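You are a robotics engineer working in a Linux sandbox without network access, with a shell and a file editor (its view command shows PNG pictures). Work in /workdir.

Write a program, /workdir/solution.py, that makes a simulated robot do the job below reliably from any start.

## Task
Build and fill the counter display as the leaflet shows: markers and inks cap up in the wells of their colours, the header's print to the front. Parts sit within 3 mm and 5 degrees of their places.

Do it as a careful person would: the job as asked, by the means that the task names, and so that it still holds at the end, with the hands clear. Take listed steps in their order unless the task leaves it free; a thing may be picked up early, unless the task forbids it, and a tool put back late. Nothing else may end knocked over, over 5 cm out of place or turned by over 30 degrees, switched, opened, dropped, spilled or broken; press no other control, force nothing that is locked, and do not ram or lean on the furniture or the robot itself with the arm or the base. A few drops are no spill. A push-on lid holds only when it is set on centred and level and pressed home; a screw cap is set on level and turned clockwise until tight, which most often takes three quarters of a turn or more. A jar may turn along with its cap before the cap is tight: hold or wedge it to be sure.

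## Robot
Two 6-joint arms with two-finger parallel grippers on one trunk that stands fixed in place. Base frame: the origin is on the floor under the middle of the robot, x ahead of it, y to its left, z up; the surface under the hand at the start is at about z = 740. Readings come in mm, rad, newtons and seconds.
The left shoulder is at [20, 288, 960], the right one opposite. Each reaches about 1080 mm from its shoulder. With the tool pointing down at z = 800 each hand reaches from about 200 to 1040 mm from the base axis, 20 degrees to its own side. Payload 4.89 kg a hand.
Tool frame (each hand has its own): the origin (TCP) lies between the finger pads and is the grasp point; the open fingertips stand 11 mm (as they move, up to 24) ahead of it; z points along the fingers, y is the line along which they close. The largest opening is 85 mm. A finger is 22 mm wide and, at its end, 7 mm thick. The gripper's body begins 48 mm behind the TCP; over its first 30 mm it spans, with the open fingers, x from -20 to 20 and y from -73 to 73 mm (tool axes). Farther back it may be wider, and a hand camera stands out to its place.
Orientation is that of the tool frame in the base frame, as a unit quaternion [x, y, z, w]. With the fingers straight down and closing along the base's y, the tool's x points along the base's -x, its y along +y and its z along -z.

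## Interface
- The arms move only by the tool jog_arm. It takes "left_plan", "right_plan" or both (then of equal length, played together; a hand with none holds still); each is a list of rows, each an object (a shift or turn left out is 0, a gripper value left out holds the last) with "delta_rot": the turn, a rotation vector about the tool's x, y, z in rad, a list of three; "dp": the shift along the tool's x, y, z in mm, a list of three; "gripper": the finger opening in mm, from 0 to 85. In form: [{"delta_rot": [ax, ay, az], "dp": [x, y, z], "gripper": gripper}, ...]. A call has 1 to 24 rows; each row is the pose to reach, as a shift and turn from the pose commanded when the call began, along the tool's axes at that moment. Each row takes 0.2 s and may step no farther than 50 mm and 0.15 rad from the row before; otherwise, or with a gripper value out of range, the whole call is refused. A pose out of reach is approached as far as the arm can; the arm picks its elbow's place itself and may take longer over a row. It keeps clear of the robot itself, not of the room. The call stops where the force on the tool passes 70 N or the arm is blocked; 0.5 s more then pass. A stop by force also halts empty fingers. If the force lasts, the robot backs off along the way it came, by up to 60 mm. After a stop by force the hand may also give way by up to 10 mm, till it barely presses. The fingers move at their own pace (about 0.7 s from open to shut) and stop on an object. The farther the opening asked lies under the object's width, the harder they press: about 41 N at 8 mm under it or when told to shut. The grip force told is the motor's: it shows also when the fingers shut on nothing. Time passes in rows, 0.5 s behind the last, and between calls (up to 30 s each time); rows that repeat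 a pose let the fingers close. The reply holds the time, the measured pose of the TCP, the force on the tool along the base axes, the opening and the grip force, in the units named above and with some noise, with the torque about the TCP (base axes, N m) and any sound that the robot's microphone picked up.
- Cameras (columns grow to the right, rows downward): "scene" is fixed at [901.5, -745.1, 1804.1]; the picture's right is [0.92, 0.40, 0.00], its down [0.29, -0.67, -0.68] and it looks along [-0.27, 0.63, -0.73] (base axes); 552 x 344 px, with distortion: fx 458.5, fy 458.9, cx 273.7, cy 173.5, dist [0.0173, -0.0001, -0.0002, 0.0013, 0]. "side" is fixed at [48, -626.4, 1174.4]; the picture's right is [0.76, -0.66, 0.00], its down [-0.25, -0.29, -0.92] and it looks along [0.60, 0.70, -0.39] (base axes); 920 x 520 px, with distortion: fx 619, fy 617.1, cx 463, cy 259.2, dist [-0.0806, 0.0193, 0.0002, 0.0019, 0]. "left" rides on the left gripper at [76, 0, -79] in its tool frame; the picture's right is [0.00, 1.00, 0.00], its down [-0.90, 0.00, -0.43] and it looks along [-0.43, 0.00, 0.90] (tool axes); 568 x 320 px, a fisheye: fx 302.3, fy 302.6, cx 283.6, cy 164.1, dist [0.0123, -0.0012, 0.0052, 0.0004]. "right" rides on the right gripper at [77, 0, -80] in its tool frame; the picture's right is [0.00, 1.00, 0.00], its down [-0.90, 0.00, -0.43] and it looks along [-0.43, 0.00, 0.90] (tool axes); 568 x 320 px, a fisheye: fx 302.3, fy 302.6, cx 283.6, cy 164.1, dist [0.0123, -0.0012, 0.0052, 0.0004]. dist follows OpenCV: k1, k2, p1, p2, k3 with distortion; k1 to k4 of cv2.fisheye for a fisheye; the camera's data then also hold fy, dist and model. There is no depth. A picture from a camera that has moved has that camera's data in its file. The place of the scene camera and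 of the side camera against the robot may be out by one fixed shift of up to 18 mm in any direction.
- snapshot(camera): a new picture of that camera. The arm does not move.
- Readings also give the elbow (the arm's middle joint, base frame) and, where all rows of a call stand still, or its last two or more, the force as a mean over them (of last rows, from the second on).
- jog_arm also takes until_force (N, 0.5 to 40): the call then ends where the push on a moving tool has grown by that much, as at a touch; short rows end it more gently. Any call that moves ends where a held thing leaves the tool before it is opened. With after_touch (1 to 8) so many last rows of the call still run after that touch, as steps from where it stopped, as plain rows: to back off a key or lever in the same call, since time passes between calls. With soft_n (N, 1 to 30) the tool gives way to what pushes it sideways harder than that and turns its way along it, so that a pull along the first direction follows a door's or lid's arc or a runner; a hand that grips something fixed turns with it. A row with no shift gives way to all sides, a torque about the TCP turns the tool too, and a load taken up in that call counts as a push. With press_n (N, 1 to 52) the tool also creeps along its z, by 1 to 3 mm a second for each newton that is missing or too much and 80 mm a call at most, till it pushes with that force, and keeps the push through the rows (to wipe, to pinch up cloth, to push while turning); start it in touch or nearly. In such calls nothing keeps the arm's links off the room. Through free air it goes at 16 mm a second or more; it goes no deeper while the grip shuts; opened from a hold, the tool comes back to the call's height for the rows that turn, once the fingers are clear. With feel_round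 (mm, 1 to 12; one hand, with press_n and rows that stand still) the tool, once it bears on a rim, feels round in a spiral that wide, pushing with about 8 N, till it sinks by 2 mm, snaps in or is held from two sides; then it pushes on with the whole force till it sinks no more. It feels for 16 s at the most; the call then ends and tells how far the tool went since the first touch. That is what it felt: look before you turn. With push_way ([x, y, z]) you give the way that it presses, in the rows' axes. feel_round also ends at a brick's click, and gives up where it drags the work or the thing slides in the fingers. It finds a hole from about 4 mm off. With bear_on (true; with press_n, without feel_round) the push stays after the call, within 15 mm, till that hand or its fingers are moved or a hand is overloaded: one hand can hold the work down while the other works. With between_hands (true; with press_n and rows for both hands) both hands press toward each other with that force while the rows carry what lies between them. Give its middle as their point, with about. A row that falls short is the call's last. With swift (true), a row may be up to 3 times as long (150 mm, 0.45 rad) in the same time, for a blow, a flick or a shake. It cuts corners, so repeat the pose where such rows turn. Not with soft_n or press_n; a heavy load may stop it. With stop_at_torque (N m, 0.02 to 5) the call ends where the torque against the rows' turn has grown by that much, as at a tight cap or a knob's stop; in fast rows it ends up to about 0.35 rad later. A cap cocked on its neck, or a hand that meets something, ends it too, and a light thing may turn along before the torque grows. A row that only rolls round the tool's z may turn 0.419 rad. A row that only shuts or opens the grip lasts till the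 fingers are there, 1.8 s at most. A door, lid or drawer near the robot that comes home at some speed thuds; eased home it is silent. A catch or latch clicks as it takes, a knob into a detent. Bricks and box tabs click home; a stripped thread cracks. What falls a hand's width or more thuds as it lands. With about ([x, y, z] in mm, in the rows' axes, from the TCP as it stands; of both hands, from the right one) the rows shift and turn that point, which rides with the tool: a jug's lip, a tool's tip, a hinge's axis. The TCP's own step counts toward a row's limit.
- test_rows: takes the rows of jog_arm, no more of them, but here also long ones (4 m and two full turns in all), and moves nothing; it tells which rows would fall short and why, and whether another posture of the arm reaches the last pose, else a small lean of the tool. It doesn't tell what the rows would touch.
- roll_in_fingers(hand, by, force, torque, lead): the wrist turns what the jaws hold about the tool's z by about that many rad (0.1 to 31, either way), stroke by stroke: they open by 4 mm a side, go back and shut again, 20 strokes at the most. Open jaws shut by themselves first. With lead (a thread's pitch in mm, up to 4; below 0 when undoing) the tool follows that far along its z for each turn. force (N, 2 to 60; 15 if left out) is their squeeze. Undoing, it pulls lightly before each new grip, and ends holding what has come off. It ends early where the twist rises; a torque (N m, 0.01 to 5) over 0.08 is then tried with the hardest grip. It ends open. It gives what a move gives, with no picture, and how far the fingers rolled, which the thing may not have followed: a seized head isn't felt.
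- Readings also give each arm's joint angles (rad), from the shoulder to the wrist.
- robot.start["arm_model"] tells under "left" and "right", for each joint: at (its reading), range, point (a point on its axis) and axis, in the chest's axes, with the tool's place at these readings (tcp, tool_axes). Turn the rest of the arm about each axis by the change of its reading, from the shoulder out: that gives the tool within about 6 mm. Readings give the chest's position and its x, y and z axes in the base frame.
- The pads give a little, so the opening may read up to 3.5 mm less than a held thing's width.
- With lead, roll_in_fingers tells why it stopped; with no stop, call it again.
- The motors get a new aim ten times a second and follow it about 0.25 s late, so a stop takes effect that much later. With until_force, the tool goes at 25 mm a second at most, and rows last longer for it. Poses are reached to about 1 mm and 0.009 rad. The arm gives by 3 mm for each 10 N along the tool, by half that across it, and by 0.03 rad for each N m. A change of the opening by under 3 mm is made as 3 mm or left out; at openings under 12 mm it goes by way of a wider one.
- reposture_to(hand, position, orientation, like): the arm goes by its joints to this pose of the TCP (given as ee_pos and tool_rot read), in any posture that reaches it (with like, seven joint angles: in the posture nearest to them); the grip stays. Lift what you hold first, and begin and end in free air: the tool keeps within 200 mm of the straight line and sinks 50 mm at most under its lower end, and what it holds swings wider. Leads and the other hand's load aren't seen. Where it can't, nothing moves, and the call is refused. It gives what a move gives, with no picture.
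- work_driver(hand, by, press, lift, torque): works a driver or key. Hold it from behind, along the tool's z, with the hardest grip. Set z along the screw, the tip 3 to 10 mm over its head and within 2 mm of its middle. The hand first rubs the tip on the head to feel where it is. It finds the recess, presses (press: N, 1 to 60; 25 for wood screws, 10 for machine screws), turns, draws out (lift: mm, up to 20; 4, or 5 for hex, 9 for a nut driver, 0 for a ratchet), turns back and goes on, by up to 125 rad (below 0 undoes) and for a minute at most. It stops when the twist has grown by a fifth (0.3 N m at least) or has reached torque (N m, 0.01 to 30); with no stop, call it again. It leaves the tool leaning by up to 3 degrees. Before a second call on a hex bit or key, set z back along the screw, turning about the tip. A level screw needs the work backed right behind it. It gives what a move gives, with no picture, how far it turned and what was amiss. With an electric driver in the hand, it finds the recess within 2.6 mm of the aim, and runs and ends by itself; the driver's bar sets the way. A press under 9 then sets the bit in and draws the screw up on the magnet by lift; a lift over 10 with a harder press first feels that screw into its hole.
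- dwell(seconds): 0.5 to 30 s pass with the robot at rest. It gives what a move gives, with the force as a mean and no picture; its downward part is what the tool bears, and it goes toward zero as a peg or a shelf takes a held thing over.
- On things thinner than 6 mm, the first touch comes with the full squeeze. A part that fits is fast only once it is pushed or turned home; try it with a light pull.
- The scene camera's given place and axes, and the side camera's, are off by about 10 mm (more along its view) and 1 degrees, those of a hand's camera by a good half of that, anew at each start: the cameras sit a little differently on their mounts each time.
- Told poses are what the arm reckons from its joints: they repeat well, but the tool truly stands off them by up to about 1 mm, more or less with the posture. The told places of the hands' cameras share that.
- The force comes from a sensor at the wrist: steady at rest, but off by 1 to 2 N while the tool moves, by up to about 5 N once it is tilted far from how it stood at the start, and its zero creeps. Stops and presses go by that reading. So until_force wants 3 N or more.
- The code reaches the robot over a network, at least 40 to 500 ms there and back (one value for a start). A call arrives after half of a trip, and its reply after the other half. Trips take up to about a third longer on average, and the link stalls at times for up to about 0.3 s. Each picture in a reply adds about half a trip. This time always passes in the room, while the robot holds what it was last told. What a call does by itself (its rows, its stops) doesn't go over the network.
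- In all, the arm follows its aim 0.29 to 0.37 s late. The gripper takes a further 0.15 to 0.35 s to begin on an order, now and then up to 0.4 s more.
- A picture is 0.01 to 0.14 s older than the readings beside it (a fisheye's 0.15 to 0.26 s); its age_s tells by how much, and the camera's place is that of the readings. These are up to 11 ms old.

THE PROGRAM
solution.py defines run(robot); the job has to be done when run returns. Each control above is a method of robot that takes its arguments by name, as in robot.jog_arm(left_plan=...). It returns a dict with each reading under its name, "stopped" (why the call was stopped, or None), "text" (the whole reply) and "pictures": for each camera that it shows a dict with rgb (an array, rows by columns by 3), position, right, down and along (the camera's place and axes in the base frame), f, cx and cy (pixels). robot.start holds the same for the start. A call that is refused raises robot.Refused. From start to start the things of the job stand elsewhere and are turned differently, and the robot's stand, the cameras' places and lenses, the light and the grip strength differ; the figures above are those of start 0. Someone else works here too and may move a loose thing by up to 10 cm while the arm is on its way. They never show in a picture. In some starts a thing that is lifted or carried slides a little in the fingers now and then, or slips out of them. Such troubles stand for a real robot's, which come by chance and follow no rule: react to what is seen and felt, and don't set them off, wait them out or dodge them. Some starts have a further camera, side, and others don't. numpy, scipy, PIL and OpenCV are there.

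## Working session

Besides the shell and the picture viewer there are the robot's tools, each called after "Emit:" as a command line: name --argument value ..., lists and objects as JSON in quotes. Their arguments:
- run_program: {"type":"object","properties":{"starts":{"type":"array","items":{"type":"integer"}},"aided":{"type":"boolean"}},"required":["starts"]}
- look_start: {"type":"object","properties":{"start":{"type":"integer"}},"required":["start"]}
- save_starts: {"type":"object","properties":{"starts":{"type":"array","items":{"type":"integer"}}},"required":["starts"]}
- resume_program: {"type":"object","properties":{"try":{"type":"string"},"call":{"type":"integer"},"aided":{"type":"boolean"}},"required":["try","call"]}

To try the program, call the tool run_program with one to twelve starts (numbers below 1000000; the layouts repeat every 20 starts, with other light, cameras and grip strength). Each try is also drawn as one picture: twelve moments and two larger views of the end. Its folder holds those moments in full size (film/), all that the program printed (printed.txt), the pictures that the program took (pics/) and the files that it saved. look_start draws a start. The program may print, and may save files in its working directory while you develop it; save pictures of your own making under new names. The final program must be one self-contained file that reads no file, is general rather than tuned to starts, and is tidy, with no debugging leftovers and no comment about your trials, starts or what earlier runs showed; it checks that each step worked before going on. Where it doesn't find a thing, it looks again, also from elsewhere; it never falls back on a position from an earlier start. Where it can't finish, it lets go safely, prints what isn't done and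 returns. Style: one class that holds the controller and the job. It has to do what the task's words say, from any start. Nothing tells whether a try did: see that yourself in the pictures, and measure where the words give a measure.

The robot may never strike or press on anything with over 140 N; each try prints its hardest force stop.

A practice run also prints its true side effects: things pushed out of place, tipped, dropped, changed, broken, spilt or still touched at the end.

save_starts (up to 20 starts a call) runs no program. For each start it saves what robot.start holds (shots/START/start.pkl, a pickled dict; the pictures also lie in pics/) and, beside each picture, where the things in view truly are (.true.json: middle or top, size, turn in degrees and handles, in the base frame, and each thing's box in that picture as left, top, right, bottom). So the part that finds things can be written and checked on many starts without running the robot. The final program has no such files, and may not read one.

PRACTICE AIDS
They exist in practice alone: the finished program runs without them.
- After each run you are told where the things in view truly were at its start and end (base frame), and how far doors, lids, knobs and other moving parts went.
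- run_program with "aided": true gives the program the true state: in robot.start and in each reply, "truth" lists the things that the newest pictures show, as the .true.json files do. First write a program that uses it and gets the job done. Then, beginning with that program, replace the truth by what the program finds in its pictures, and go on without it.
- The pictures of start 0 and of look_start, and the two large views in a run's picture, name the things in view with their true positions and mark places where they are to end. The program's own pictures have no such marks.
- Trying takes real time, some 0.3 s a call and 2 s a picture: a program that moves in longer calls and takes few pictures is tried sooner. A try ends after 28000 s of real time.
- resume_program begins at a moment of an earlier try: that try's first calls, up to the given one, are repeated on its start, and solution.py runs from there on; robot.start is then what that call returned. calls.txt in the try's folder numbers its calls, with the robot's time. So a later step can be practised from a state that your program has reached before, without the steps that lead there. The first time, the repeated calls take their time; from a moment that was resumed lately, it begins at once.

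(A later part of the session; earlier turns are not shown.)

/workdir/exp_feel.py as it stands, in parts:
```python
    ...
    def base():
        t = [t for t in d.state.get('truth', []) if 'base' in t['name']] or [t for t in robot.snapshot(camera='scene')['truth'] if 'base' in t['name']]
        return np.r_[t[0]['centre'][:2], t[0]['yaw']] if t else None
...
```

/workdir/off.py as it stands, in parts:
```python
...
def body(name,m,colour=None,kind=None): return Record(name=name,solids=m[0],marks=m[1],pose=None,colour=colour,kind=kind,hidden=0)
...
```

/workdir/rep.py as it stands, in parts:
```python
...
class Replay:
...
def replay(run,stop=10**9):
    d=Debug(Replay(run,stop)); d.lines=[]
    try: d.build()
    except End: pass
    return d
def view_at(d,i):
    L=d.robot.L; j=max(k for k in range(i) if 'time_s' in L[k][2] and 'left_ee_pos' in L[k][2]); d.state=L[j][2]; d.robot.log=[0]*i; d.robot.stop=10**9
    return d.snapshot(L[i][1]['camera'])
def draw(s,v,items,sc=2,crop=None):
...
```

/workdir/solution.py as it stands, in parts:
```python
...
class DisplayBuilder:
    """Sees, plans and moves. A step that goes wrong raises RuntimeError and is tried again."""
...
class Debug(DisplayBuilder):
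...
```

```bash
cd /workdir && for s in 103 107; do echo == $s; awk '/INSTALL red marker/,0' runs/014_start$s/trace.txt | head -90; done; echo == 100; awk '/INSTALL green marker/,/DONE green/' runs/014_start100/trace.txt
```

```text
== 103
[320 494s] INSTALL red marker
[322 494s]   grasp right [ 712. -335.  860.    0.    1.   -0.] 0.4
[325 499s]    follow red marker 1 0.89 65 err [-1.   0.4  0.5] tilt 0.5/0
[331 508s]    follow red marker 1 0.86 104 err [-0.5  0.4  0.2] tilt 0.3/0
[336 515s]    follow red marker 1 0.88 146 err [-0.5  0.6  0.3] tilt 0.2/0
[338 519s]   push [ 0.   0.4 -0.1]
[340 522s]    measure_grip red marker 1 0.95 104 err [0.6 0.1 0.1] tilt 0.1/0
[340 522s]    measure_grip red marker 11 0.95 104 err [0.6 0.1 0.1] tilt 0.1/0
[340 522s]    slide -0.2 [ -0.6   0.4 115.8] y 0.22
[344 527s]    base right 1.0 366 [587.3 -49.7 739.9] -167.4
[344 527s]    measure_grip red marker 1 0.83 90 err [-0.  -0.2 -0.3] tilt 0.4/0
[344 527s]    measure_grip red marker 11 0.83 90 err [-0.  -0.2 -0.3] tilt 0.4/0
[344 527s]    slide -0.0 [ -0.4   0.4 116. ] y 0.22
[349 536s]    base right 1.0 419 [587.4 -49.6 739.8] -167.4
[349 536s]    measure_grip red marker 1 0.9 98 err [-0.1  0.8 -0.5] tilt 0.2/0
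[349 536s]    measure_grip red marker 11 0.89 97 err [-0.1  0.8 -0.5] tilt 0.2/0
[349 536s]    slide -0.0 [ -0.6   0.4 116. ] y 0.23
[351 546s]   touch [1.3 0.4 6.1] [1.4, -0.3, 0.5] 
[352 546s]    base right 1.0 433 [587.2 -49.3 739.8] -167.4
[357 551s]    confirm red marker 1 0.87 209 err [-0.4  1.1 -1.1] tilt 0.4/0
[357 551s]    confirm red marker 2 0.51 131 err [-0.9  0.6  6.6] tilt 0.6/0
[357 551s] DONE red marker 1 [-0.3  0.5 -0.2] [0.285 0.228]
[357 551s] INSTALL purple marker
[359 551s]   grasp right [ 658. -390.  860.  -16.   -0.    0.] 0.3
[362 556s]    follow purple marker 1 0.87 62 err [0.  0.1 0.3] tilt 0.5/0
[365 561s]    follow purple marker 1 0.88 107 err [ 0.4 -0.   0.1] tilt 0.7/0
[369 567s]    follow purple marker 1 0.85 143 err [0.5 0.2 0.1] tilt 0.6/0
[371 570s]   push [-0.2  0.  -0.1]
[373 573s]    measure_grip purple marker 1 0.82 87 err [ 0.8 -0.2  0. ] tilt 0.4/0
[373 573s]    measure_grip purple marker 11 0.82 87 err [ 0.8 -0.2  0. ] tilt 0.4/0
[373 573s]    slide 0.1 [  0.2   0.7 116.2] y 0.19
[377 578s]    base right 0.95 307 [586.9 -50.1 740.1] -167.5
[377 578s]    measure_grip purple marker 1 0.76 80 err [-0.3  0.6 -0.2] tilt 0.3/1
[377 578s]    measure_grip purple marker 11 0.76 80 err [-0.3  0.6 -0.2] tilt 0.3/1
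[377 578s]    slide -0.1 [  0.4   0.7 116. ] y 0.25
[381 586s]    base right 0.85 296 [584.8 -50.  739.8] -167.4
[381 586s]    measure_grip purple marker 1 0.7 74 err [-0.3  0.7 -0.6] tilt 0.3/1
[381 586s]    measure_grip purple marker 11 0.72 76 err [-0.3  0.7 -0.7] tilt 0.3/1
[381 586s]    slide 0.3 [  0.2   1.1 116.4] y 0.62
[384 591s]   touch [ 0.6  0.6 77.7] [0.6, -0.2, 1.2] 
[386 593s]    base right 0.85 298 [584.5 -50.1 739.9] -167.4
[386 593s]    measure_grip purple marker 1 0.71 75 err [-0.   1.1 -0.9] tilt 0.4/1
[386 593s]    measure_grip purple marker 11 0.72 76 err [-0.   1.1 -0.8] tilt 0.4/1
[386 593s]    slide 0.5 [  0.4   1.1 116.6] y 0.68
[390 599s]   touch [ 0.7  0.1 77.6] [1.1, -1.1, 1.5] 
[392 601s]    base right 0.85 292 [584.6 -50.2 739.9] -167.4
[392 601s]    measure_grip purple marker 1 0.62 66 err [ 1.   1.2 -0.6] tilt 0.3/2
[392 601s]    measure_grip purple marker 11 0.61 65 err [ 1.   1.2 -0.6] tilt 0.3/2
[392 601s]    slide 0.0 [  0.1   0.8 116.2] y 0.4
[394 605s]   touch [ 0.5 -0.1 77.6] [1.0, -0.6, 1.1] 
[396 606s]    base right 0.85 292 [584.4 -50.  739.9] -167.4
[396 606s]    measure_grip purple marker 1 0.6 64 err [ 1.3  1.7 -0. ] tilt 0.1/3
[396 606s]    measure_grip purple marker 11 0.6 64 err [ 1.3  1.7 -0. ] tilt 0.2/3
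[396 606s]    slide -0.1 [  0.2   1.3 116. ] y 0.8
[399 612s]   touch [ 0.1  0.8 77.5] [1.6, -0.9, 0.6] 
[401 613s]    base right 0.85 296 [584.7 -50.  739.9] -167.4
[401 613s]    measure_grip purple marker 1 0.56 59 err [ 2.7  1.6 -0.1] tilt 0.4/4
[401 613s]    measure_grip purple marker 11 0.56 59 err [ 2.7  1.6 -0.1] tilt 0.4/4
[401 613s]    slide -0.1 [ -0.4   0.8 116. ] y 0.51
[403 617s]   touch [ 0.1  0.  77.4] [1.3, -0.8, 1.4] 
[405 619s]    base right 0.86 293 [584.5 -50.3 739.9] -167.4
[405 619s]    measure_grip purple marker 1 0.58 61 err [ 2.6  2.1 -0.9] tilt 0.2/6
[405 619s]    measure_grip purple marker 11 0.58 61 err [ 2.7  2.1 -1. ] tilt 0.2/6
[405 619s]    slide 0.1 [ -0.5   0.7 116.2] y 0.46
[410 626s]   touch [ 0.9  0.  77.3] [0.3, -0.8, 1.3] 
[412 628s]    base right 0.85 290 [584.6 -50.1 740. ] -167.4
[412 628s]    measure_grip purple marker 1 0.56 58 err [ 3.   2.5 -0.3] tilt 0.1/7
[412 628s]    measure_grip purple marker 11 0.57 59 err [ 3.   2.5 -0.4] tilt 0.1/7
[412 628s]    slide -1.0 [ -0.4   0.7 115.2] y 0.5
[416 634s]   touch [ 0.7  0.5 78.6] [0.3, -0.3, 1.2] 
[418 636s]    base right 0.86 289 [584.3 -50.1 739.8] -167.4
[418 636s]    measure_grip purple marker 1 0.52 55 err [ 3.5  2.3 -0.1] tilt 0.0/8
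[418 636s]    measure_grip purple marker 11 0.5 53 err [ 3.8  2.5 -0.7] tilt 0.1/8
[418 636s]    slide -0.4 [ -0.1   0.6 115.7] y 0.45
[423 644s]   touch [ 1.   0.4 77.4] [0.8, -0.5, 1.5] 
[424 645s] CLEAR
[433 669s]   touch [ 0.6  0.3 35.2] [1.3, -0.9, 1.0] 
[436 674s]   touch [ 0.8  0.3 35.2] [1.8, -0.7, 0.6] 
[439 679s]   touch [ 0.9 -0.8 34.8] [1.0, -0.7, 0.5] 
[443 685s]   touch [ 0.5  0.3 34.5] [0.3, -0.4, -1.0] 
[446 690s]   touch [ 0.5  0.  34. ] [0.5, -1.2, -0.4] 
[449 694s]   touch [ 0.5 -0.3 33.4] [1.2, -0.2, -0.1] 
[452 699s]   touch [ 0.4  0.3 32.5] [0.9, -1.0, 0.0] 
[470 719s]    base right 0.71 184 [587.3 -50.2 740.1] -167.3
[470 719s]    base right 0.64 74 [587.5 -49.9 740.1] -167.3
[470 719s]    confirm purple marker NONE 0.0 0 False err [-162.4  324.3   28.4] tilt 0.0/89
[470 719s]    search purple marker 13 0.54 102 err [  5.3   1.7 -17.5] tilt 86.4/89
[470 719s]    search purple marker 15 0.75 148 err [ 2.3 -0.5 -5.2] tilt 86.3/89
[470 719s]    search purple marker 13 0.82 161 err [ 0.5 -0.9 -0.8] tilt 89.4/89
[472 719s]   grasp right [ 717. -413.  801.  -10.   44.    0.] 0.2
== 107
[315 434s] INSTALL red marker
[317 434s]   grasp right [ 662. -285.  860.    0.   -0.   -0.] 0.4
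[320 439s]    follow red marker 1 0.9 64 err [-0.6  0.3  0.2] tilt 0.3/0
[325 446s]    follow red marker 1 0.82 101 err [-0.4 -0.1  0.1] tilt 0.5/0
[331 453s]    follow red marker 1 0.87 144 err [-0.7  0.3  0. ] tilt 0.5/0
[333 455s]   push [0.  0.1 0.3]
[335 458s]    measure_grip red marker 1 0.93 105 err [-1.7 -0.  -0.4] tilt 0.4/0
[335 458s]    measure_grip red marker 11 0.94 106 err [-1.5  0.  -0.7] tilt 0.4/0
[335 458s]    slide -0.2 [  1.   -0.5 115.6] y -0.32
[339 463s]    base right 1.0 407 [ 507.  -110.   739.7] -161.7
[339 463s]    measure_grip red marker 1 0.84 95 err [-1.5  0.4 -0.5] tilt 0.4/0
[339 463s]    measure_grip red marker 11 0.86 98 err [-1.3  0.4 -0.8] tilt 0.4/0
[339 463s]    slide -0.0 [  0.6   0.6 115.8] y 0.89
[342 469s]    base right 1.0 426 [ 507.1 -110.7  739.6] -161.7
[342 469s]    measure_grip red marker 1 0.87 95 err [-1.8 -0.   0.4] tilt 0.3/1
[342 469s]    measure_grip red marker 11 0.88 96 err [-1.8 -0.   0.4] tilt 0.3/1
[342 469s]    slide -0.9 [  0.6   0.1 114.9] y 0.28
[348 483s]   touch [1.1 0.3 7.1] [0.6, -0.1, 0.5] 
[349 483s]    base right 1.0 440 [ 506.9 -110.8  739.2] -161.7
[354 487s]    confirm red marker 1 0.86 208 err [-0.9  0.1 -0.3] tilt 0.5/0
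[354 487s]    confirm red marker 2 0.49 126 err [-3.1 -0.6  6.4] tilt 0.4/0
[354 487s] DONE red marker 1 [-0.1 -0.3  0.2] [ 0.399 -0.114]
[354 487s] INSTALL purple marker
[356 487s]   grasp right [ 607. -340.  860.   -0.   -1.   -0.] 0.3
[359 492s]    follow purple marker 1 0.87 61 err [-0.2  0.7  0.3] tilt 0.5/0
[365 500s]    follow purple marker 1 0.81 98 err [-0.9  0.5  0. ] tilt 0.8/0
[369 505s]    follow purple marker 1 0.79 129 err [-0.3  0.5 -0.1] tilt 0.8/0
[371 507s]   push [-0.1 -0.3  0.5]
[373 510s]    measure_grip purple marker 1 0.91 100 err [-0.5  0.3  0.1] tilt 0.7/0
[373 510s]    measure_grip purple marker 11 0.92 100 err [-0.4  0.3 -0.1] tilt 0.7/0
[373 510s]    slide -0.1 [ -0.4   0.6 116.6] y 0.52
[377 515s]    base right 0.94 308 [ 506.8 -111.3  739.9] -161.8
[377 515s]    measure_grip purple marker 1 0.85 93 err [-1.4 -0.  -0.2] tilt 0.3/1
[377 515s]    measure_grip purple marker 11 0.85 94 err [-1.4 -0.  -0.2] tilt 0.3/1
[377 515s]    slide -0.1 [ -0.3   0.3 116.6] y 0.12
[379 520s]    base right 0.79 272 [ 504.3 -111.7  739.7] -161.7
[379 520s]    measure_grip purple marker 1 0.86 94 err [-1.7  0.3 -0.4] tilt 0.3/1
[379 520s]    measure_grip purple marker 11 0.89 97 err [-1.5  0.3 -0.8] tilt 0.3/1
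[379 520s]    slide -0.7 [ -0.5   0.6 116.1] y 0.32
[384 527s]   touch [-0.1  0.2 78.4] [1.1, 0.4, 1.9] 
[386 528s]    base right 0.79 264 [ 504.1 -111.9  739.7] -161.8
[386 528s]    measure_grip purple marker 1 0.83 89 err [-0.7  0.3  0.6] tilt 0.1/2
[386 528s]    measure_grip purple marker 11 0.83 90 err [-0.7  0.3  0.6] tilt 0.1/2
[386 528s]    slide -1.0 [  0.2   0.4 115.7] y 0.17
[387 531s]   touch [ 0.   0.3 78.1] [0.6, 0.4, 0.9] 
[389 532s]    base right 0.79 262 [ 503.9 -111.7  739.7] -161.8
[389 532s]    measure_grip purple marker 1 0.7 75 err [0.7 0.4 0.2] tilt 0.2/4
[389 532s]    measure_grip purple marker 11 0.71 76 err [0.7 0.4 0.1] tilt 0.1/4
[389 532s]    slide -1.5 [  0.3   0.4 115.3] y 0.31
[392 537s]   touch [ 0.3  0.2 78.6] [1.1, 0.2, 1.9] 
[394 538s]    base right 0.78 260 [ 503.5 -111.7  739.7] -161.7
[394 538s]    measure_grip purple marker 1 0.64 68 err [1.2 1.1 0.5] tilt 0.2/6
[394 538s]    measure_grip purple marker 11 0.61 65 err [1.2 1.2 0.4] tilt 0.2/6
[394 538s]    slide -1.3 [ -0.2   0.3 115.4] y 0.21
[399 545s]   touch [ 0.7  1.  77.9] [1.4, 0.0, 2.2] 
[401 546s]    base right 0.78 261 [ 503.7 -111.6  739.7] -161.7
[401 546s]    measure_grip purple marker 1 0.69 74 err [ 2.4  1.5 -0.4] tilt 0.5/8
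[401 546s]    measure_grip purple marker 11 0.66 71 err [ 2.5  1.6 -0.5] tilt 0.5/8
[401 546s]    slide -1.5 [ -0.2   0.3 115.2] y 0.35
[404 551s]   touch [ 1.5  0.2 78.2] [0.7, 0.8, 2.2] 
[406 552s]    base right 0.79 267 [ 503.7 -111.7  739.7] -161.7
[406 552s]    measure_grip purple marker 1 0.59 63 err [ 3.4  1.4 -0.2] tilt 0.2/9
[406 552s]    measure_grip purple marker 11 0.57 61 err [ 3.4  1.5 -0.4] tilt 0.2/9
[406 552s]    slide -1.7 [ -0.2   0.1 115. ] y 0.15
[411 559s]   touch [ 0.9  0.7 78.4] [1.6, 0.2, 1.6] 
[413 560s]    base right 0.79 261 [ 503.5 -111.6  739.7] -161.7
[413 560s]    measure_grip purple marker 1 0.53 56 err [ 4.7  1.8 -0.4] tilt 0.3/12
[413 560s]    measure_grip purple marker 11 0.49 53 err [ 4.8  1.8 -0.6] tilt 0.3/12
[413 560s]    slide -1.7 [ -0.1   0.4 115.1] y 0.44
[415 564s]   touch [ 1.1  0.8 80.7] [1.9, 0.3, 2.5] 
[417 565s]    base right 0.77 257 [ 503.3 -111.8  739.7] -161.7
[417 565s]    measure_grip purple marker 1 0.55 57 err [ 5.1  2.4 -0.5] tilt 0.4/15
[417 565s]    measure_grip purple marker 11 0.56 58 err [ 5.2  2.4 -0.7] tilt 0.4/15
[417 565s]    slide -2.6 [  0.2  -0.1 114.2] y -0.04
[420 570s]   touch [ 1.5  0.5 79. ] [1.5, 0.7, 1.2] 
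[421 571s] CLEAR
[426 590s]   touch [ 2.   0.1 31.5] [0.4, -0.1, 0.1] 
[429 596s]   notouch [-0.4 -0.2  0.4] [-0.6, -0.4, 0.7] 
[447 615s]    base right 0.71 202 [ 506.7 -111.   740. ] -161.5
[447 615s]    base right 0.71 187 [ 507.  -111.   740.1] -161.7
[447 615s]    confirm purple marker NONE 0.0 0 False err [-106.8  191.6   41.4] tilt 0.0/76
[447 615s]    search purple marker 13 0.48 97 err [  6.3   3.2 -14.8] tilt 87.7/76
[447 615s]    search purple marker 12 0.68 136 err [-1.6  0.7 -2.1] tilt 83.6/76
[447 615s]    search purple marker 13 0.63 126 err [-2.4  0.   3.4] tilt 86.8/76
[447 615s]    search purple marker 13 0.58 118 err [5.9 0.3 0.8] tilt 98.1/76
[448 622s] CLEAR
[456 629s]    base right 0.68 183 [ 506.9 -110.7  740.1] -161.6
[456 629s]    base right 0.72 180 [ 506.7 -111.3  740.1] -161.6
[456 629s]    confirm purple marker NONE 0.0 0 False err [-106.6  192.    41.4] tilt 0.0/76
[456 629s]    search purple marker 15 0.49 76 err [ 15.4   5.7 -23.6] tilt 92.5/76
== 100
[237 383s] INSTALL green marker
[239 383s]   grasp right [ 607. -183.  860.   45.   -1.    0.] 0.3
[242 389s]    follow green marker 1 0.78 53 err [1.  1.8 0.3] tilt 1.3/0
[245 395s]    follow green marker 1 0.94 103 err [0.6 1.6 0.4] tilt 1.2/0
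[247 398s]    follow green marker 1 0.85 144 err [1.  1.8 0.3] tilt 1.3/0
[249 402s]   push [-0.1  0.2  0. ]
[251 405s]    measure_grip green marker 1 0.58 70 err [ 0.4  1.  -0.7] tilt 1.2/1
[251 405s]    measure_grip green marker 11 0.58 70 err [ 0.4  1.  -0.7] tilt 1.2/1
[251 405s]    slide -0.2 [  0.9  -0.1 116. ] y 0.4
[255 411s]    base right 1.0 388 [552.   17.7 739.7] -49.4
[255 411s]    measure_grip green marker 1 0.59 73 err [ 1.3  0.1 -2.2] tilt 0.1/1
[255 411s]    measure_grip green marker 11 0.6 75 err [ 1.4  0.  -2.3] tilt 0.2/1
[255 411s]    slide 1.9 [  1.2  -0.2 118. ] y -0.05
[261 422s]    base right 1.0 455 [552.1  17.6 739.7] -49.4
[261 422s]    measure_grip green marker 1 0.53 64 err [ 1.  -0.  -2.2] tilt 0.4/1
[261 422s]    measure_grip green marker 11 0.55 66 err [ 0.9  0.1 -2. ] tilt 0.4/1
[261 422s]    slide 1.6 [  1.5  -0.  117.8] y 0.09
[264 432s]   touch [-0.1  0.4 24.1] [0.4, -0.3, 0.5] 
[266 433s]    base right 1.0 422 [552.   17.4 739.7] -49.4
[266 433s]    measure_grip green marker 1 0.69 48 err [ 1.4  0.  -2.2] tilt 0.3/1
[266 433s]    measure_grip green marker 11 0.65 47 err [ 1.3  0.1 -2.1] tilt 0.3/1
[266 433s]    slide 1.3 [  1.4   0.1 117.4] y 0.07
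[267 436s]   touch [ 0.4  0.2 23.7] [0.6, 0.1, 1.5] 
[269 438s]    base right 1.0 421 [551.9  17.3 739.7] -49.4
[269 438s]    measure_grip green marker 1 0.67 46 err [ 1.   0.1 -2.2] tilt 0.2/2
[269 438s]    measure_grip green marker 11 0.67 47 err [ 0.9  0.2 -2.1] tilt 0.2/2
[269 438s]    slide 1.8 [  1.4   0.1 118. ] y -0.03
[272 443s]   touch [ 0.5 -0.  24. ] [0.7, -0.5, 0.8] 
[274 445s]    base right 1.0 427 [552.   17.4 739.6] -49.5
[274 445s]    measure_grip green marker 1 0.75 52 err [ 0.9  0.6 -1.7] tilt 0.2/2
[274 445s]    measure_grip green marker 11 0.77 54 err [ 0.8  0.7 -1.5] tilt 0.2/2
[274 445s]    slide 1.5 [  1.7   0.  117.7] y -0.04
[278 453s]   touch [0.3 0.3 6.2] [0.2, -0.2, 1.0] 
[279 453s]    base right 1.0 381 [552.1  17.3 739.6] -49.4
[284 458s]    confirm green marker 1 0.62 126 err [-0.5  1.4 -0.8] tilt 0.2/0
[284 458s]    confirm green marker NONE 0.36 75 True err [-0.3  1.7  8. ] tilt 0.0/0
[284 458s] DONE green marker 4 [ 0.2 -0.1  0.2] [-0.114 -0.228]
```

```bash
cd /workdir && cat pmm.py fitlib.py snapfit.py ed.py; sed -n 60,140p src/b_vision.py
```

```text
"""pmm.py cols scale run:idx ...: snapshots from several runs; with +: base contour overlay omitted."""
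import sys,pickle,cv2,numpy as np
cols=int(sys.argv[1]); sc=float(sys.argv[2]); ims=[]; C={}
for a in sys.argv[3:]:
    r,n=a.split(':')
    L=C.setdefault(r,None) or pickle.load(open(f'runs/{r}/log.pkl','rb')); C[r]=L
    for n in n.split(','):
        i=max(i for i,e in enumerate(L) if e[0]=='snapshot' and i<int(n))
        (h,p),=L[i][2]['pictures'].items(); im=cv2.imdecode(p['rgb'],1)[::-1,::-1,::-1]
        im=cv2.resize(im,(int(568*sc),int(320*sc)),interpolation=cv2.INTER_CUBIC if sc>1 else cv2.INTER_AREA)
        cv2.putText(im,f"{r[4:]} {i+1} {h}",(5,im.shape[0]-8),0,0.5,(0,255,255),1); ims.append(im)
while len(ims)%cols: ims.append(ims[0]*0)
cv2.imwrite('m.png',np.vstack([np.hstack(ims[i:i+cols]) for i in range(0,len(ims),cols)]))
from rep import *
def load(run):
    F=pickle.load(open(f'runs/{run}/fits.pkl','rb')); d=Debug(Replay(run)); return d,F
def setup(d,f):
    d.tint=f['tint']; d.mount=f['mount']; d.base.pose=f['base']
    for p,q in zip(d.parts,f['poses']): p.pose=q
    p=[p for p in d.parts if p.name==f['name']][0]; p.hidden=f['hidden']; L=d.robot.L; V=[]
    for h,P in zip(f['hands'],f['poses_v']):
        v=view_at(d,max(i for i in range(f['n']) if L[i][0]=='snapshot' and L[i][1]['camera']==h)); v.pose=P; V.append(v)
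    d.robot.truth=f['truth']; return p,V
def show(run,ns,cols=4,sc=2,crop=(164,0,404,250),which='result'):
    d,F=load(run); ims=[]
    for n in ns:
        f=[f for f in F if f['n']==n][0]; p,V=setup(d,f); pose=f[which] if f[which] is not None else f['start']
        im=draw(d,V[-1],[(p,pose)],sc,crop); cv2.putText(im,f"{n} {f['who']}",(5,im.shape[0]-8),0,0.6,(0,255,255),2); ims.append(im)
    while len(ims)%cols: ims.append(ims[0]*0)
    cv2.imwrite('m.png',np.vstack([np.hstack(ims[i:i+cols]) for i in range(0,len(ims),cols)]))
if __name__=='__main__': show(sys.argv[1],list(map(int,sys.argv[2:])))
"""Replays a try with the code it ran and stores every near fit (view, scene, start) for offline tuning."""
import sys,pickle,copy,importlib.util,cv2,numpy as np
run=sys.argv[1]
spec=importlib.util.spec_from_file_location('dev',f'runs/{run}/solution.py'); m=importlib.util.module_from_spec(spec); sys.modules['dev']=m; spec.loader.exec_module(m)
import rep
out=[]
orig=m.Debug.best_fit
def best_fit(s,body,views,starts,sigma,axes=None):
    who=sys._getframe(1).f_code.co_name
    r=m.DisplayBuilder.best_fit(s,body,views,starts,sigma,axes)
    if who!='search' and len(starts)<3:
        out.append(dict(who=who,n=len(s.robot.log),name=body.name,hidden=body.hidden,start=starts[0],result=r and r.pose,axes=axes,base=s.base.pose,poses=[p.pose for p in s.parts],tint=s.tint,mount=s.mount,truth=s.robot.truth,poses_v=[v.pose for v in views],hands=[v.hand for v in views],in_hand=s.load and s.load.in_hand))
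    return r
m.Debug.best_fit=best_fit
d=rep.replay(run); pickle.dump(out,open(f'runs/{run}/fits.pkl','wb')); print(len(out))
def sub(path, old, new, count=1):
    s=open(path).read(); assert s.count(old)>=1,(path,old); open(path,'w').write(s.replace(old,new) if count==0 else s.replace(old,new,count))
def between(path,a,b,new):
    s=open(path).read(); i=s.index(a); j=s.index(b,i); open(path,'w').write(s[:i]+new+s[j:])
A,B,C,D,E='src/a_head.py','src/b_vision.py','src/c_motion.py','src/d_job.py','src/e_debug.py'

    # ------------------------------------------------------------ fitting to edges

    @staticmethod
    def loops(body, eye):
        """The silhouettes of a body's solids and the outlines of the marks that face the eye."""
        for index, piece in enumerate(body.solids):
            rays = piece.corners - eye
            ahead = unit(unit(rays).mean(0))
            across = unit(np.cross(ahead, np.eye(3)[np.argmin(abs(ahead))]))
            flat = np.c_[rays @ across, rays @ np.cross(ahead, across)] / np.maximum(rays @ ahead, 1.0)[:, None]
            order = cv2.convexHull(flat.astype(np.float32), returnPoints=False)[:, 0]
            yield piece.corners[order], piece.colour, 1, index
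        for patch in body.marks:
            if patch.facing @ unit(eye - patch.corners.mean(0)) > 0.25:
                yield patch.corners, patch.colour, -1 if patch.hole else 1, -1

    def contour(self, body, pose, view):
        """Points on a body's edges that a view can show, in the body's frame.

        Each has a tangent, a direction out of its colour and that colour's name.
        """
        eye = apply(inverse(pose), view.pose[:3, 3])
        found = []
        for corners, colour, sign, owner in self.loops(body, eye):
            closed = np.vstack([corners, corners[:1]])
            sides = np.diff(closed, axis=0)
            seen = np.linalg.norm(np.diff(unit(closed - eye), axis=0), axis=1) * view.focal[0]
            ends = np.r_[0, np.cumsum(seen)]
            steps = np.arange(1.2, ends[-1], 2.5)
            side = np.searchsorted(ends, steps) - 1
            spots = closed[side] + sides[side] * ((steps - ends[side]) / seen[side])[:, None]
            normal = unit(np.cross(sides[side], spots - eye))
            normal *= sign * np.sign(((spots - corners.mean(0)) * normal).sum(1))[:, None]
            found.append((spots, unit(sides[side]), normal, np.full(len(spots), colour), np.full(len(spots), owner)))
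        points, tangents, outward, colours, owners = map(np.concatenate, zip(*found))

        world, eye = apply(pose, points), view.pose[:3, 3]
        keep = self.in_picture(view, self.project(view, world), 4) & (world[:, 2] > body.hidden)
        depth = np.linalg.norm(world - eye, axis=1)
        pixel_out = outward * (depth / view.focal[0])[:, None]
        beside, within = apply(pose, points + 2 * pixel_out), apply(pose, points - 0.7 * pixel_out)
        for piece, place in view.fingers + view.other_hand:
            keep &= self.entry(piece, place, eye, world, 1.5) > 1 - 1.5 / depth
        behind, backdrop = np.full(len(points), np.inf), np.full(len(points), "", object)
        for index, (piece, place) in enumerate([(s, pose) for s in body.solids] + self.scenery(body)):
            if index < len(body.solids):
                keep &= np.isin(owners, (-1, index)) | (self.entry(piece, place, eye, within) > 1 - 7.5 / depth)
            else:
                keep &= self.entry(piece, place, eye, world, 1.0) > 1 - 5 / depth
            hit = np.where(owners != index, self.entry(piece, place, eye, beside), np.inf)
            backdrop[hit < behind] = piece.colour
            behind = np.minimum(behind, hit)
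        keep &= (owners < 0) | (backdrop != colours)
        if body is self.base:
            # A lower edge counts only where it shows well apart from the brighter one above it.
            keep &= (owners < 0) | (points[:, 2] < 1) & (-outward[:, 2] * BASE_TOP * view.focal[0] > 9 * depth)
        return points[keep], tangents[keep], outward[keep], colours[keep]

    def match_edges(self, view, points, tangents, outward, colours, reach):
        """For each contour point: the image's normal, the edge found along it, and whether one was."""
        pixels = self.project(view, points)
        along = unit(self.project(view, points + 0.2 * tangents) - pixels)
        normals = np.c_[along[:, 1], -along[:, 0]]
        normals *= np.sign(((self.project(view, points + outward) - pixels) * normals).sum(1))[:, None]
        steps = np.arange(-reach - 2, reach + 2.1, 0.5)
        line = pixels[:, None] + steps[None, :, None] * normals[:, None]
        light = sum(self.sample(view.light, line + k * along[:, None]) for k in (-1, 0, 1)) / 3
        seen = (light + 1e-4) ** (1 / 2.2)
        weights = np.array([CONTRAST[colour] for colour in colours])[:, None]
        level = (np.dstack([seen, seen.min(-1)]) * weights).sum(-1) / (seen.mean(-1) + 0.3)
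        fall = np.maximum(level[:, 3:-5] - level[:, 5:-3], 0.5 * (level[:, :-8] - level[:, 8:]))
        steep = np.linalg.norm(light[:, 2:-4] - light[:, 4:-2], axis=-1)
        change = np.linalg.norm(seen[:, 3:-5] - seen[:, 5:-3], axis=-1)
        peak = (steep[:, 1:-1] >= steep[:, :-2]) & (steep[:, 1:-1] > steep[:, 2:])
        merit = np.where(peak & (fall > 0.015) & (change > 0.025), (abs(fall) * change) ** 0.3, 0)
        merit *= np.exp(-0.5 * (steps[4:-4] / reach) ** 2)
        best, rows = merit.argmax(1) + 1, np.arange(len(points))
        before, top, after = (steep[rows, best + k] for k in (-1, 0, 1))
        offset = steps[best + 3] + 0.25 * (before - after) / np.minimum(before - 2 * top + after, -1e-9)
        return normals, pixels + normals * offset[:, None], merit.max(1) > 0
```

```bash
cd /workdir && cat rep.py; cat t5.py | head -60
```

```text
"""Replays a recorded try through the present code: rep.py RUN [stop-call]; returns the builder."""
import sys,pickle,cv2,numpy as np
import dev
from dev import *
np.set_printoptions(suppress=True,linewidth=170,precision=2)
class End(BaseException): pass
def unpack(r):
    r=dict(r); r['pictures']={k:dict(p,rgb=cv2.imdecode(p['rgb'],1)) for k,p in r['pictures'].items()}; return r
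class Replay:
    class Refused(Exception): pass
    def __init__(s,run,stop=10**9):
        s.L=pickle.load(open(f'runs/{run}/log.pkl','rb')); s.start=unpack(s.L[0][2]); s.log=[0]; s.truth=[]; s.stop=stop
    def __getattr__(s,name):
        def call(**kw):
            i=len(s.log)
            if i>=min(s.stop,len(s.L)) or s.L[i][0]!=name: print('replay ends at',i,name); raise End
            s.log.append(0); r=unpack(s.L[i][2]); s.truth=r.get('truth',s.truth); return r
        return call
def replay(run,stop=10**9):
    d=Debug(Replay(run,stop)); d.lines=[]
    try: d.build()
    except End: pass
    return d
def view_at(d,i):
    L=d.robot.L; j=max(k for k in range(i) if 'time_s' in L[k][2] and 'left_ee_pos' in L[k][2]); d.state=L[j][2]; d.robot.log=[0]*i; d.robot.stop=10**9
    return d.snapshot(L[i][1]['camera'])
def draw(s,v,items,sc=2,crop=None):
    im=cv2.resize((v.rgb*255).astype(np.uint8),None,fx=sc,fy=sc,interpolation=cv2.INTER_CUBIC)
    for b,pose in items:
        P,T,O,C=s.contour(b,pose,v)
        if not len(P): continue
        R=pose[:3,:3].T
        n,e,f=s.match_edges(v,apply(pose,P),T@R,O@R,C,2); q=s.project(v,apply(pose,P))
        for a,ok in zip(q,f&(abs(((q-e)*n).sum(1))<.9)): cv2.circle(im,tuple(np.round((a+.5)*sc-.5).astype(int)),1,(0,255,0) if ok else (255,0,255),-1)
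    im=im[::-1,::-1,::-1]
    if crop: im=im[crop[1]*sc:crop[3]*sc,crop[0]*sc:crop[2]*sc]
    return im.copy()
if __name__=='__main__':
    d=replay(sys.argv[1],*map(int,sys.argv[2:])); print('\n'.join(l for l in d.lines if 'base' not in l))
    if d.leaflet: print('leaflet',(d.leaflet[1]@frame((0,96,0)))[:2,3],yaw_of(d.leaflet[1]))
from fitlib import *
for run in ('013_start42','013_start17'):
  d,F=load(run); seen=set()
  for f in F:
    if f['n'] in seen: continue
    seen.add(f['n'])
    p,V=setup(d,f)
    if f['who']=='confirm' and p.kind!='header':
        d.lines=[]; p.placed=False; ok=d.confirm(p,V); p.placed=False; print(p.name,ok,[l.split(p.name)[1] for l in d.lines])
    if f['who']=='measure_grip' and run[-2:]=='42':
        level=frame((*d.base.pose[:2,3],TABLE_Z),yaw_of(d.base.pose))
        r=d.fit(d.base,V[-1:],level,spread((4,4,.7),(.1,.1,2)),reaches=(9,6,4,2.5,2))
        if r.count and f['n']>290: print('   ',f['n'],V[-1].hand,f"{r.share:.2f}",r.count,r.pose[:3,3].round(1))
```

```bash
cd /workdir && cat > snapfit.py <<'EOF'
"""Replays a try with the code it ran and stores every near fit (view, scene, start) for offline tuning."""
import sys,pickle,copy,importlib.util,cv2,numpy as np
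run=sys.argv[1]
spec=importlib.util.spec_from_file_location('dev',f'runs/{run}/solution.py'); m=importlib.util.module_from_spec(spec); sys.modules['dev']=m; spec.loader.exec_module(m)
import rep
out=[]
def common(s,views):
    return dict(n=len(s.robot.log),base=s.base.pose,poses=[p.pose for p in s.parts],placed=[p.placed for p in s.parts],hiddens=[p.hidden for p in s.parts],tint=dict(s.tint),mount=dict(s.mount),truth=s.robot.truth,poses_v=[v.pose for v in views],hands=[v.hand for v in views],idx=[v.idx for v in views],
       load=s.load and dict(vars(s.load),part=s.load.part.name))
def snapshot(s,hand):
    i=len(s.robot.log); v=m.DisplayBuilder.snapshot(s,hand); v.idx=i; return v
def best_fit(s,body,views,starts,sigma,axes=None):
    who=sys._getframe(1).f_code.co_name; c=common(s,views)
    r=m.DisplayBuilder.best_fit(s,body,views,starts,sigma,axes)
    if who!='search' and len(starts)<8:
        out.append(dict(c,who=who,name=body.name,hidden=body.hidden,start=starts[0],result=r and r.pose,axes=axes,sigma=sigma))
    return r
def fit_base(s,view,start,sigma):
    who=sys._getframe(1).f_code.co_name; c=common(s,[view])
    r=m.DisplayBuilder.fit_base(s,view,start,sigma)
    out.append(dict(c,who=who,name='base',start=start,result=r.pose,share=r.share,sigma=sigma)); return r
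m.Debug.best_fit=best_fit; m.Debug.fit_base=fit_base; m.Debug.snapshot=snapshot
d=rep.replay(run); pickle.dump(out,open(f'runs/{run}/fits.pkl','wb')); print(run,len(out))
EOF
cat > fitlib.py <<'EOF'
from rep import *
def load(run):
    F=pickle.load(open(f'runs/{run}/fits.pkl','rb')); d=Debug(Replay(run)); return d,F
def setup(d,f):
    d.tint=f['tint']; d.mount=dict(f['mount']); d.base.pose=f['base']
    for p,q,a,h in zip(d.parts,f['poses'],f['placed'],f['hiddens']): p.pose=q; p.placed=a; p.hidden=h
    p=d.base if f['name']=='base' else [p for p in d.parts if p.name==f['name']][0]; V=[]
    for i,P in zip(f['idx'],f['poses_v']):
        v=view_at(d,i); v.pose=P; V.append(v)
    d.load=f['load'] and Record(**dict(f['load'],part=[p for p in d.parts if p.name==f['load']['part']][0]))
    d.robot.truth=f['truth']; return p,V
def tile(ims,cols):
    while len(ims)%cols: ims.append(ims[0]*0)
    cv2.imwrite('m.png',np.vstack([np.hstack(ims[i:i+cols]) for i in range(0,len(ims),cols)]))
def show(run,ns,cols=4,sc=2,crop=(164,0,404,250),which='result',base=False):
    d,F=load(run); ims=[]
    for n in ns:
        f=[f for f in F if f['n']==n and (f['name']=='base')==base][0]; p,V=setup(d,f); pose=f[which] if f[which] is not None else f['start']
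        im=draw(d,V[-1],[(p,pose)],sc,crop); cv2.putText(im,f"{n} {f['who']}",(5,im.shape[0]-8),0,0.6,(0,255,255),2); ims.append(im)
    tile(ims,cols)
if __name__=='__main__': show(sys.argv[1],list(map(int,sys.argv[2:])))
EOF
time (echo 014_start103 014_start107 | xargs -n1 -P2 python snapfit.py)
python -c "
from fitlib import *
show('014_start107',[377,379],cols=1,sc=3,crop=(84,0,484,200),base=True)"
(for s in 17 42 100 101 105 108 110 112 114 115; do echo 014_start$s; done | nohup xargs -n1 -P2 python snapfit.py > snap.log 2>&1 &)
```

```text
purple marker: it does not go in
purple marker: there is no room to take it
purple marker: there is no room to take it
purple marker: there is no room to take it
purple marker: it is not where it was
purple marker: there is no room to take it
Stopped: the purple marker could not be put in
Not done: purple marker, black ink, blue ink, red ink, header
014_start107 144
purple marker: it does not go in
purple marker: it slipped out of the fingers
purple marker: there is no room to take it
purple marker: there is no room to take it
purple marker: there is no room to take it
purple marker: there is no room to take it
Stopped: the purple marker could not be put in
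Not done: purple marker, black ink, blue ink, red ink, header
014_start103 147
real	1m4.981s
user	2m0.736s
sys	0m2.560s
```

View /workdir/m.png

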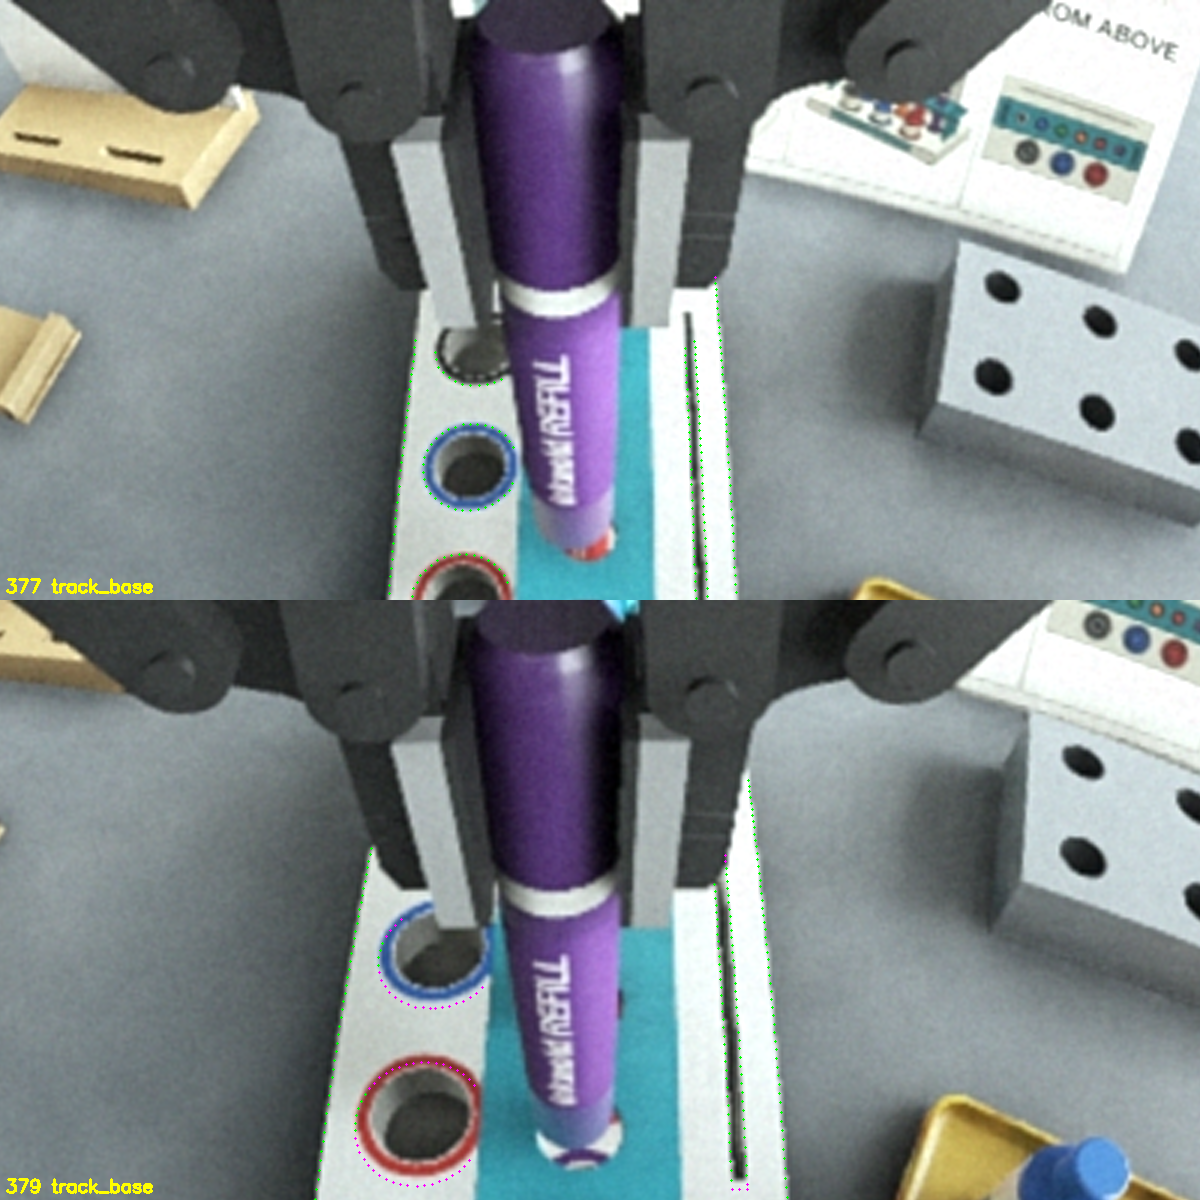

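```bash
cd /workdir && python -c "
from fitlib import *
show('014_start107',[377,379],cols=1,sc=3,crop=(84,140,484,320),base=True)"
```

```text
(no output)
```

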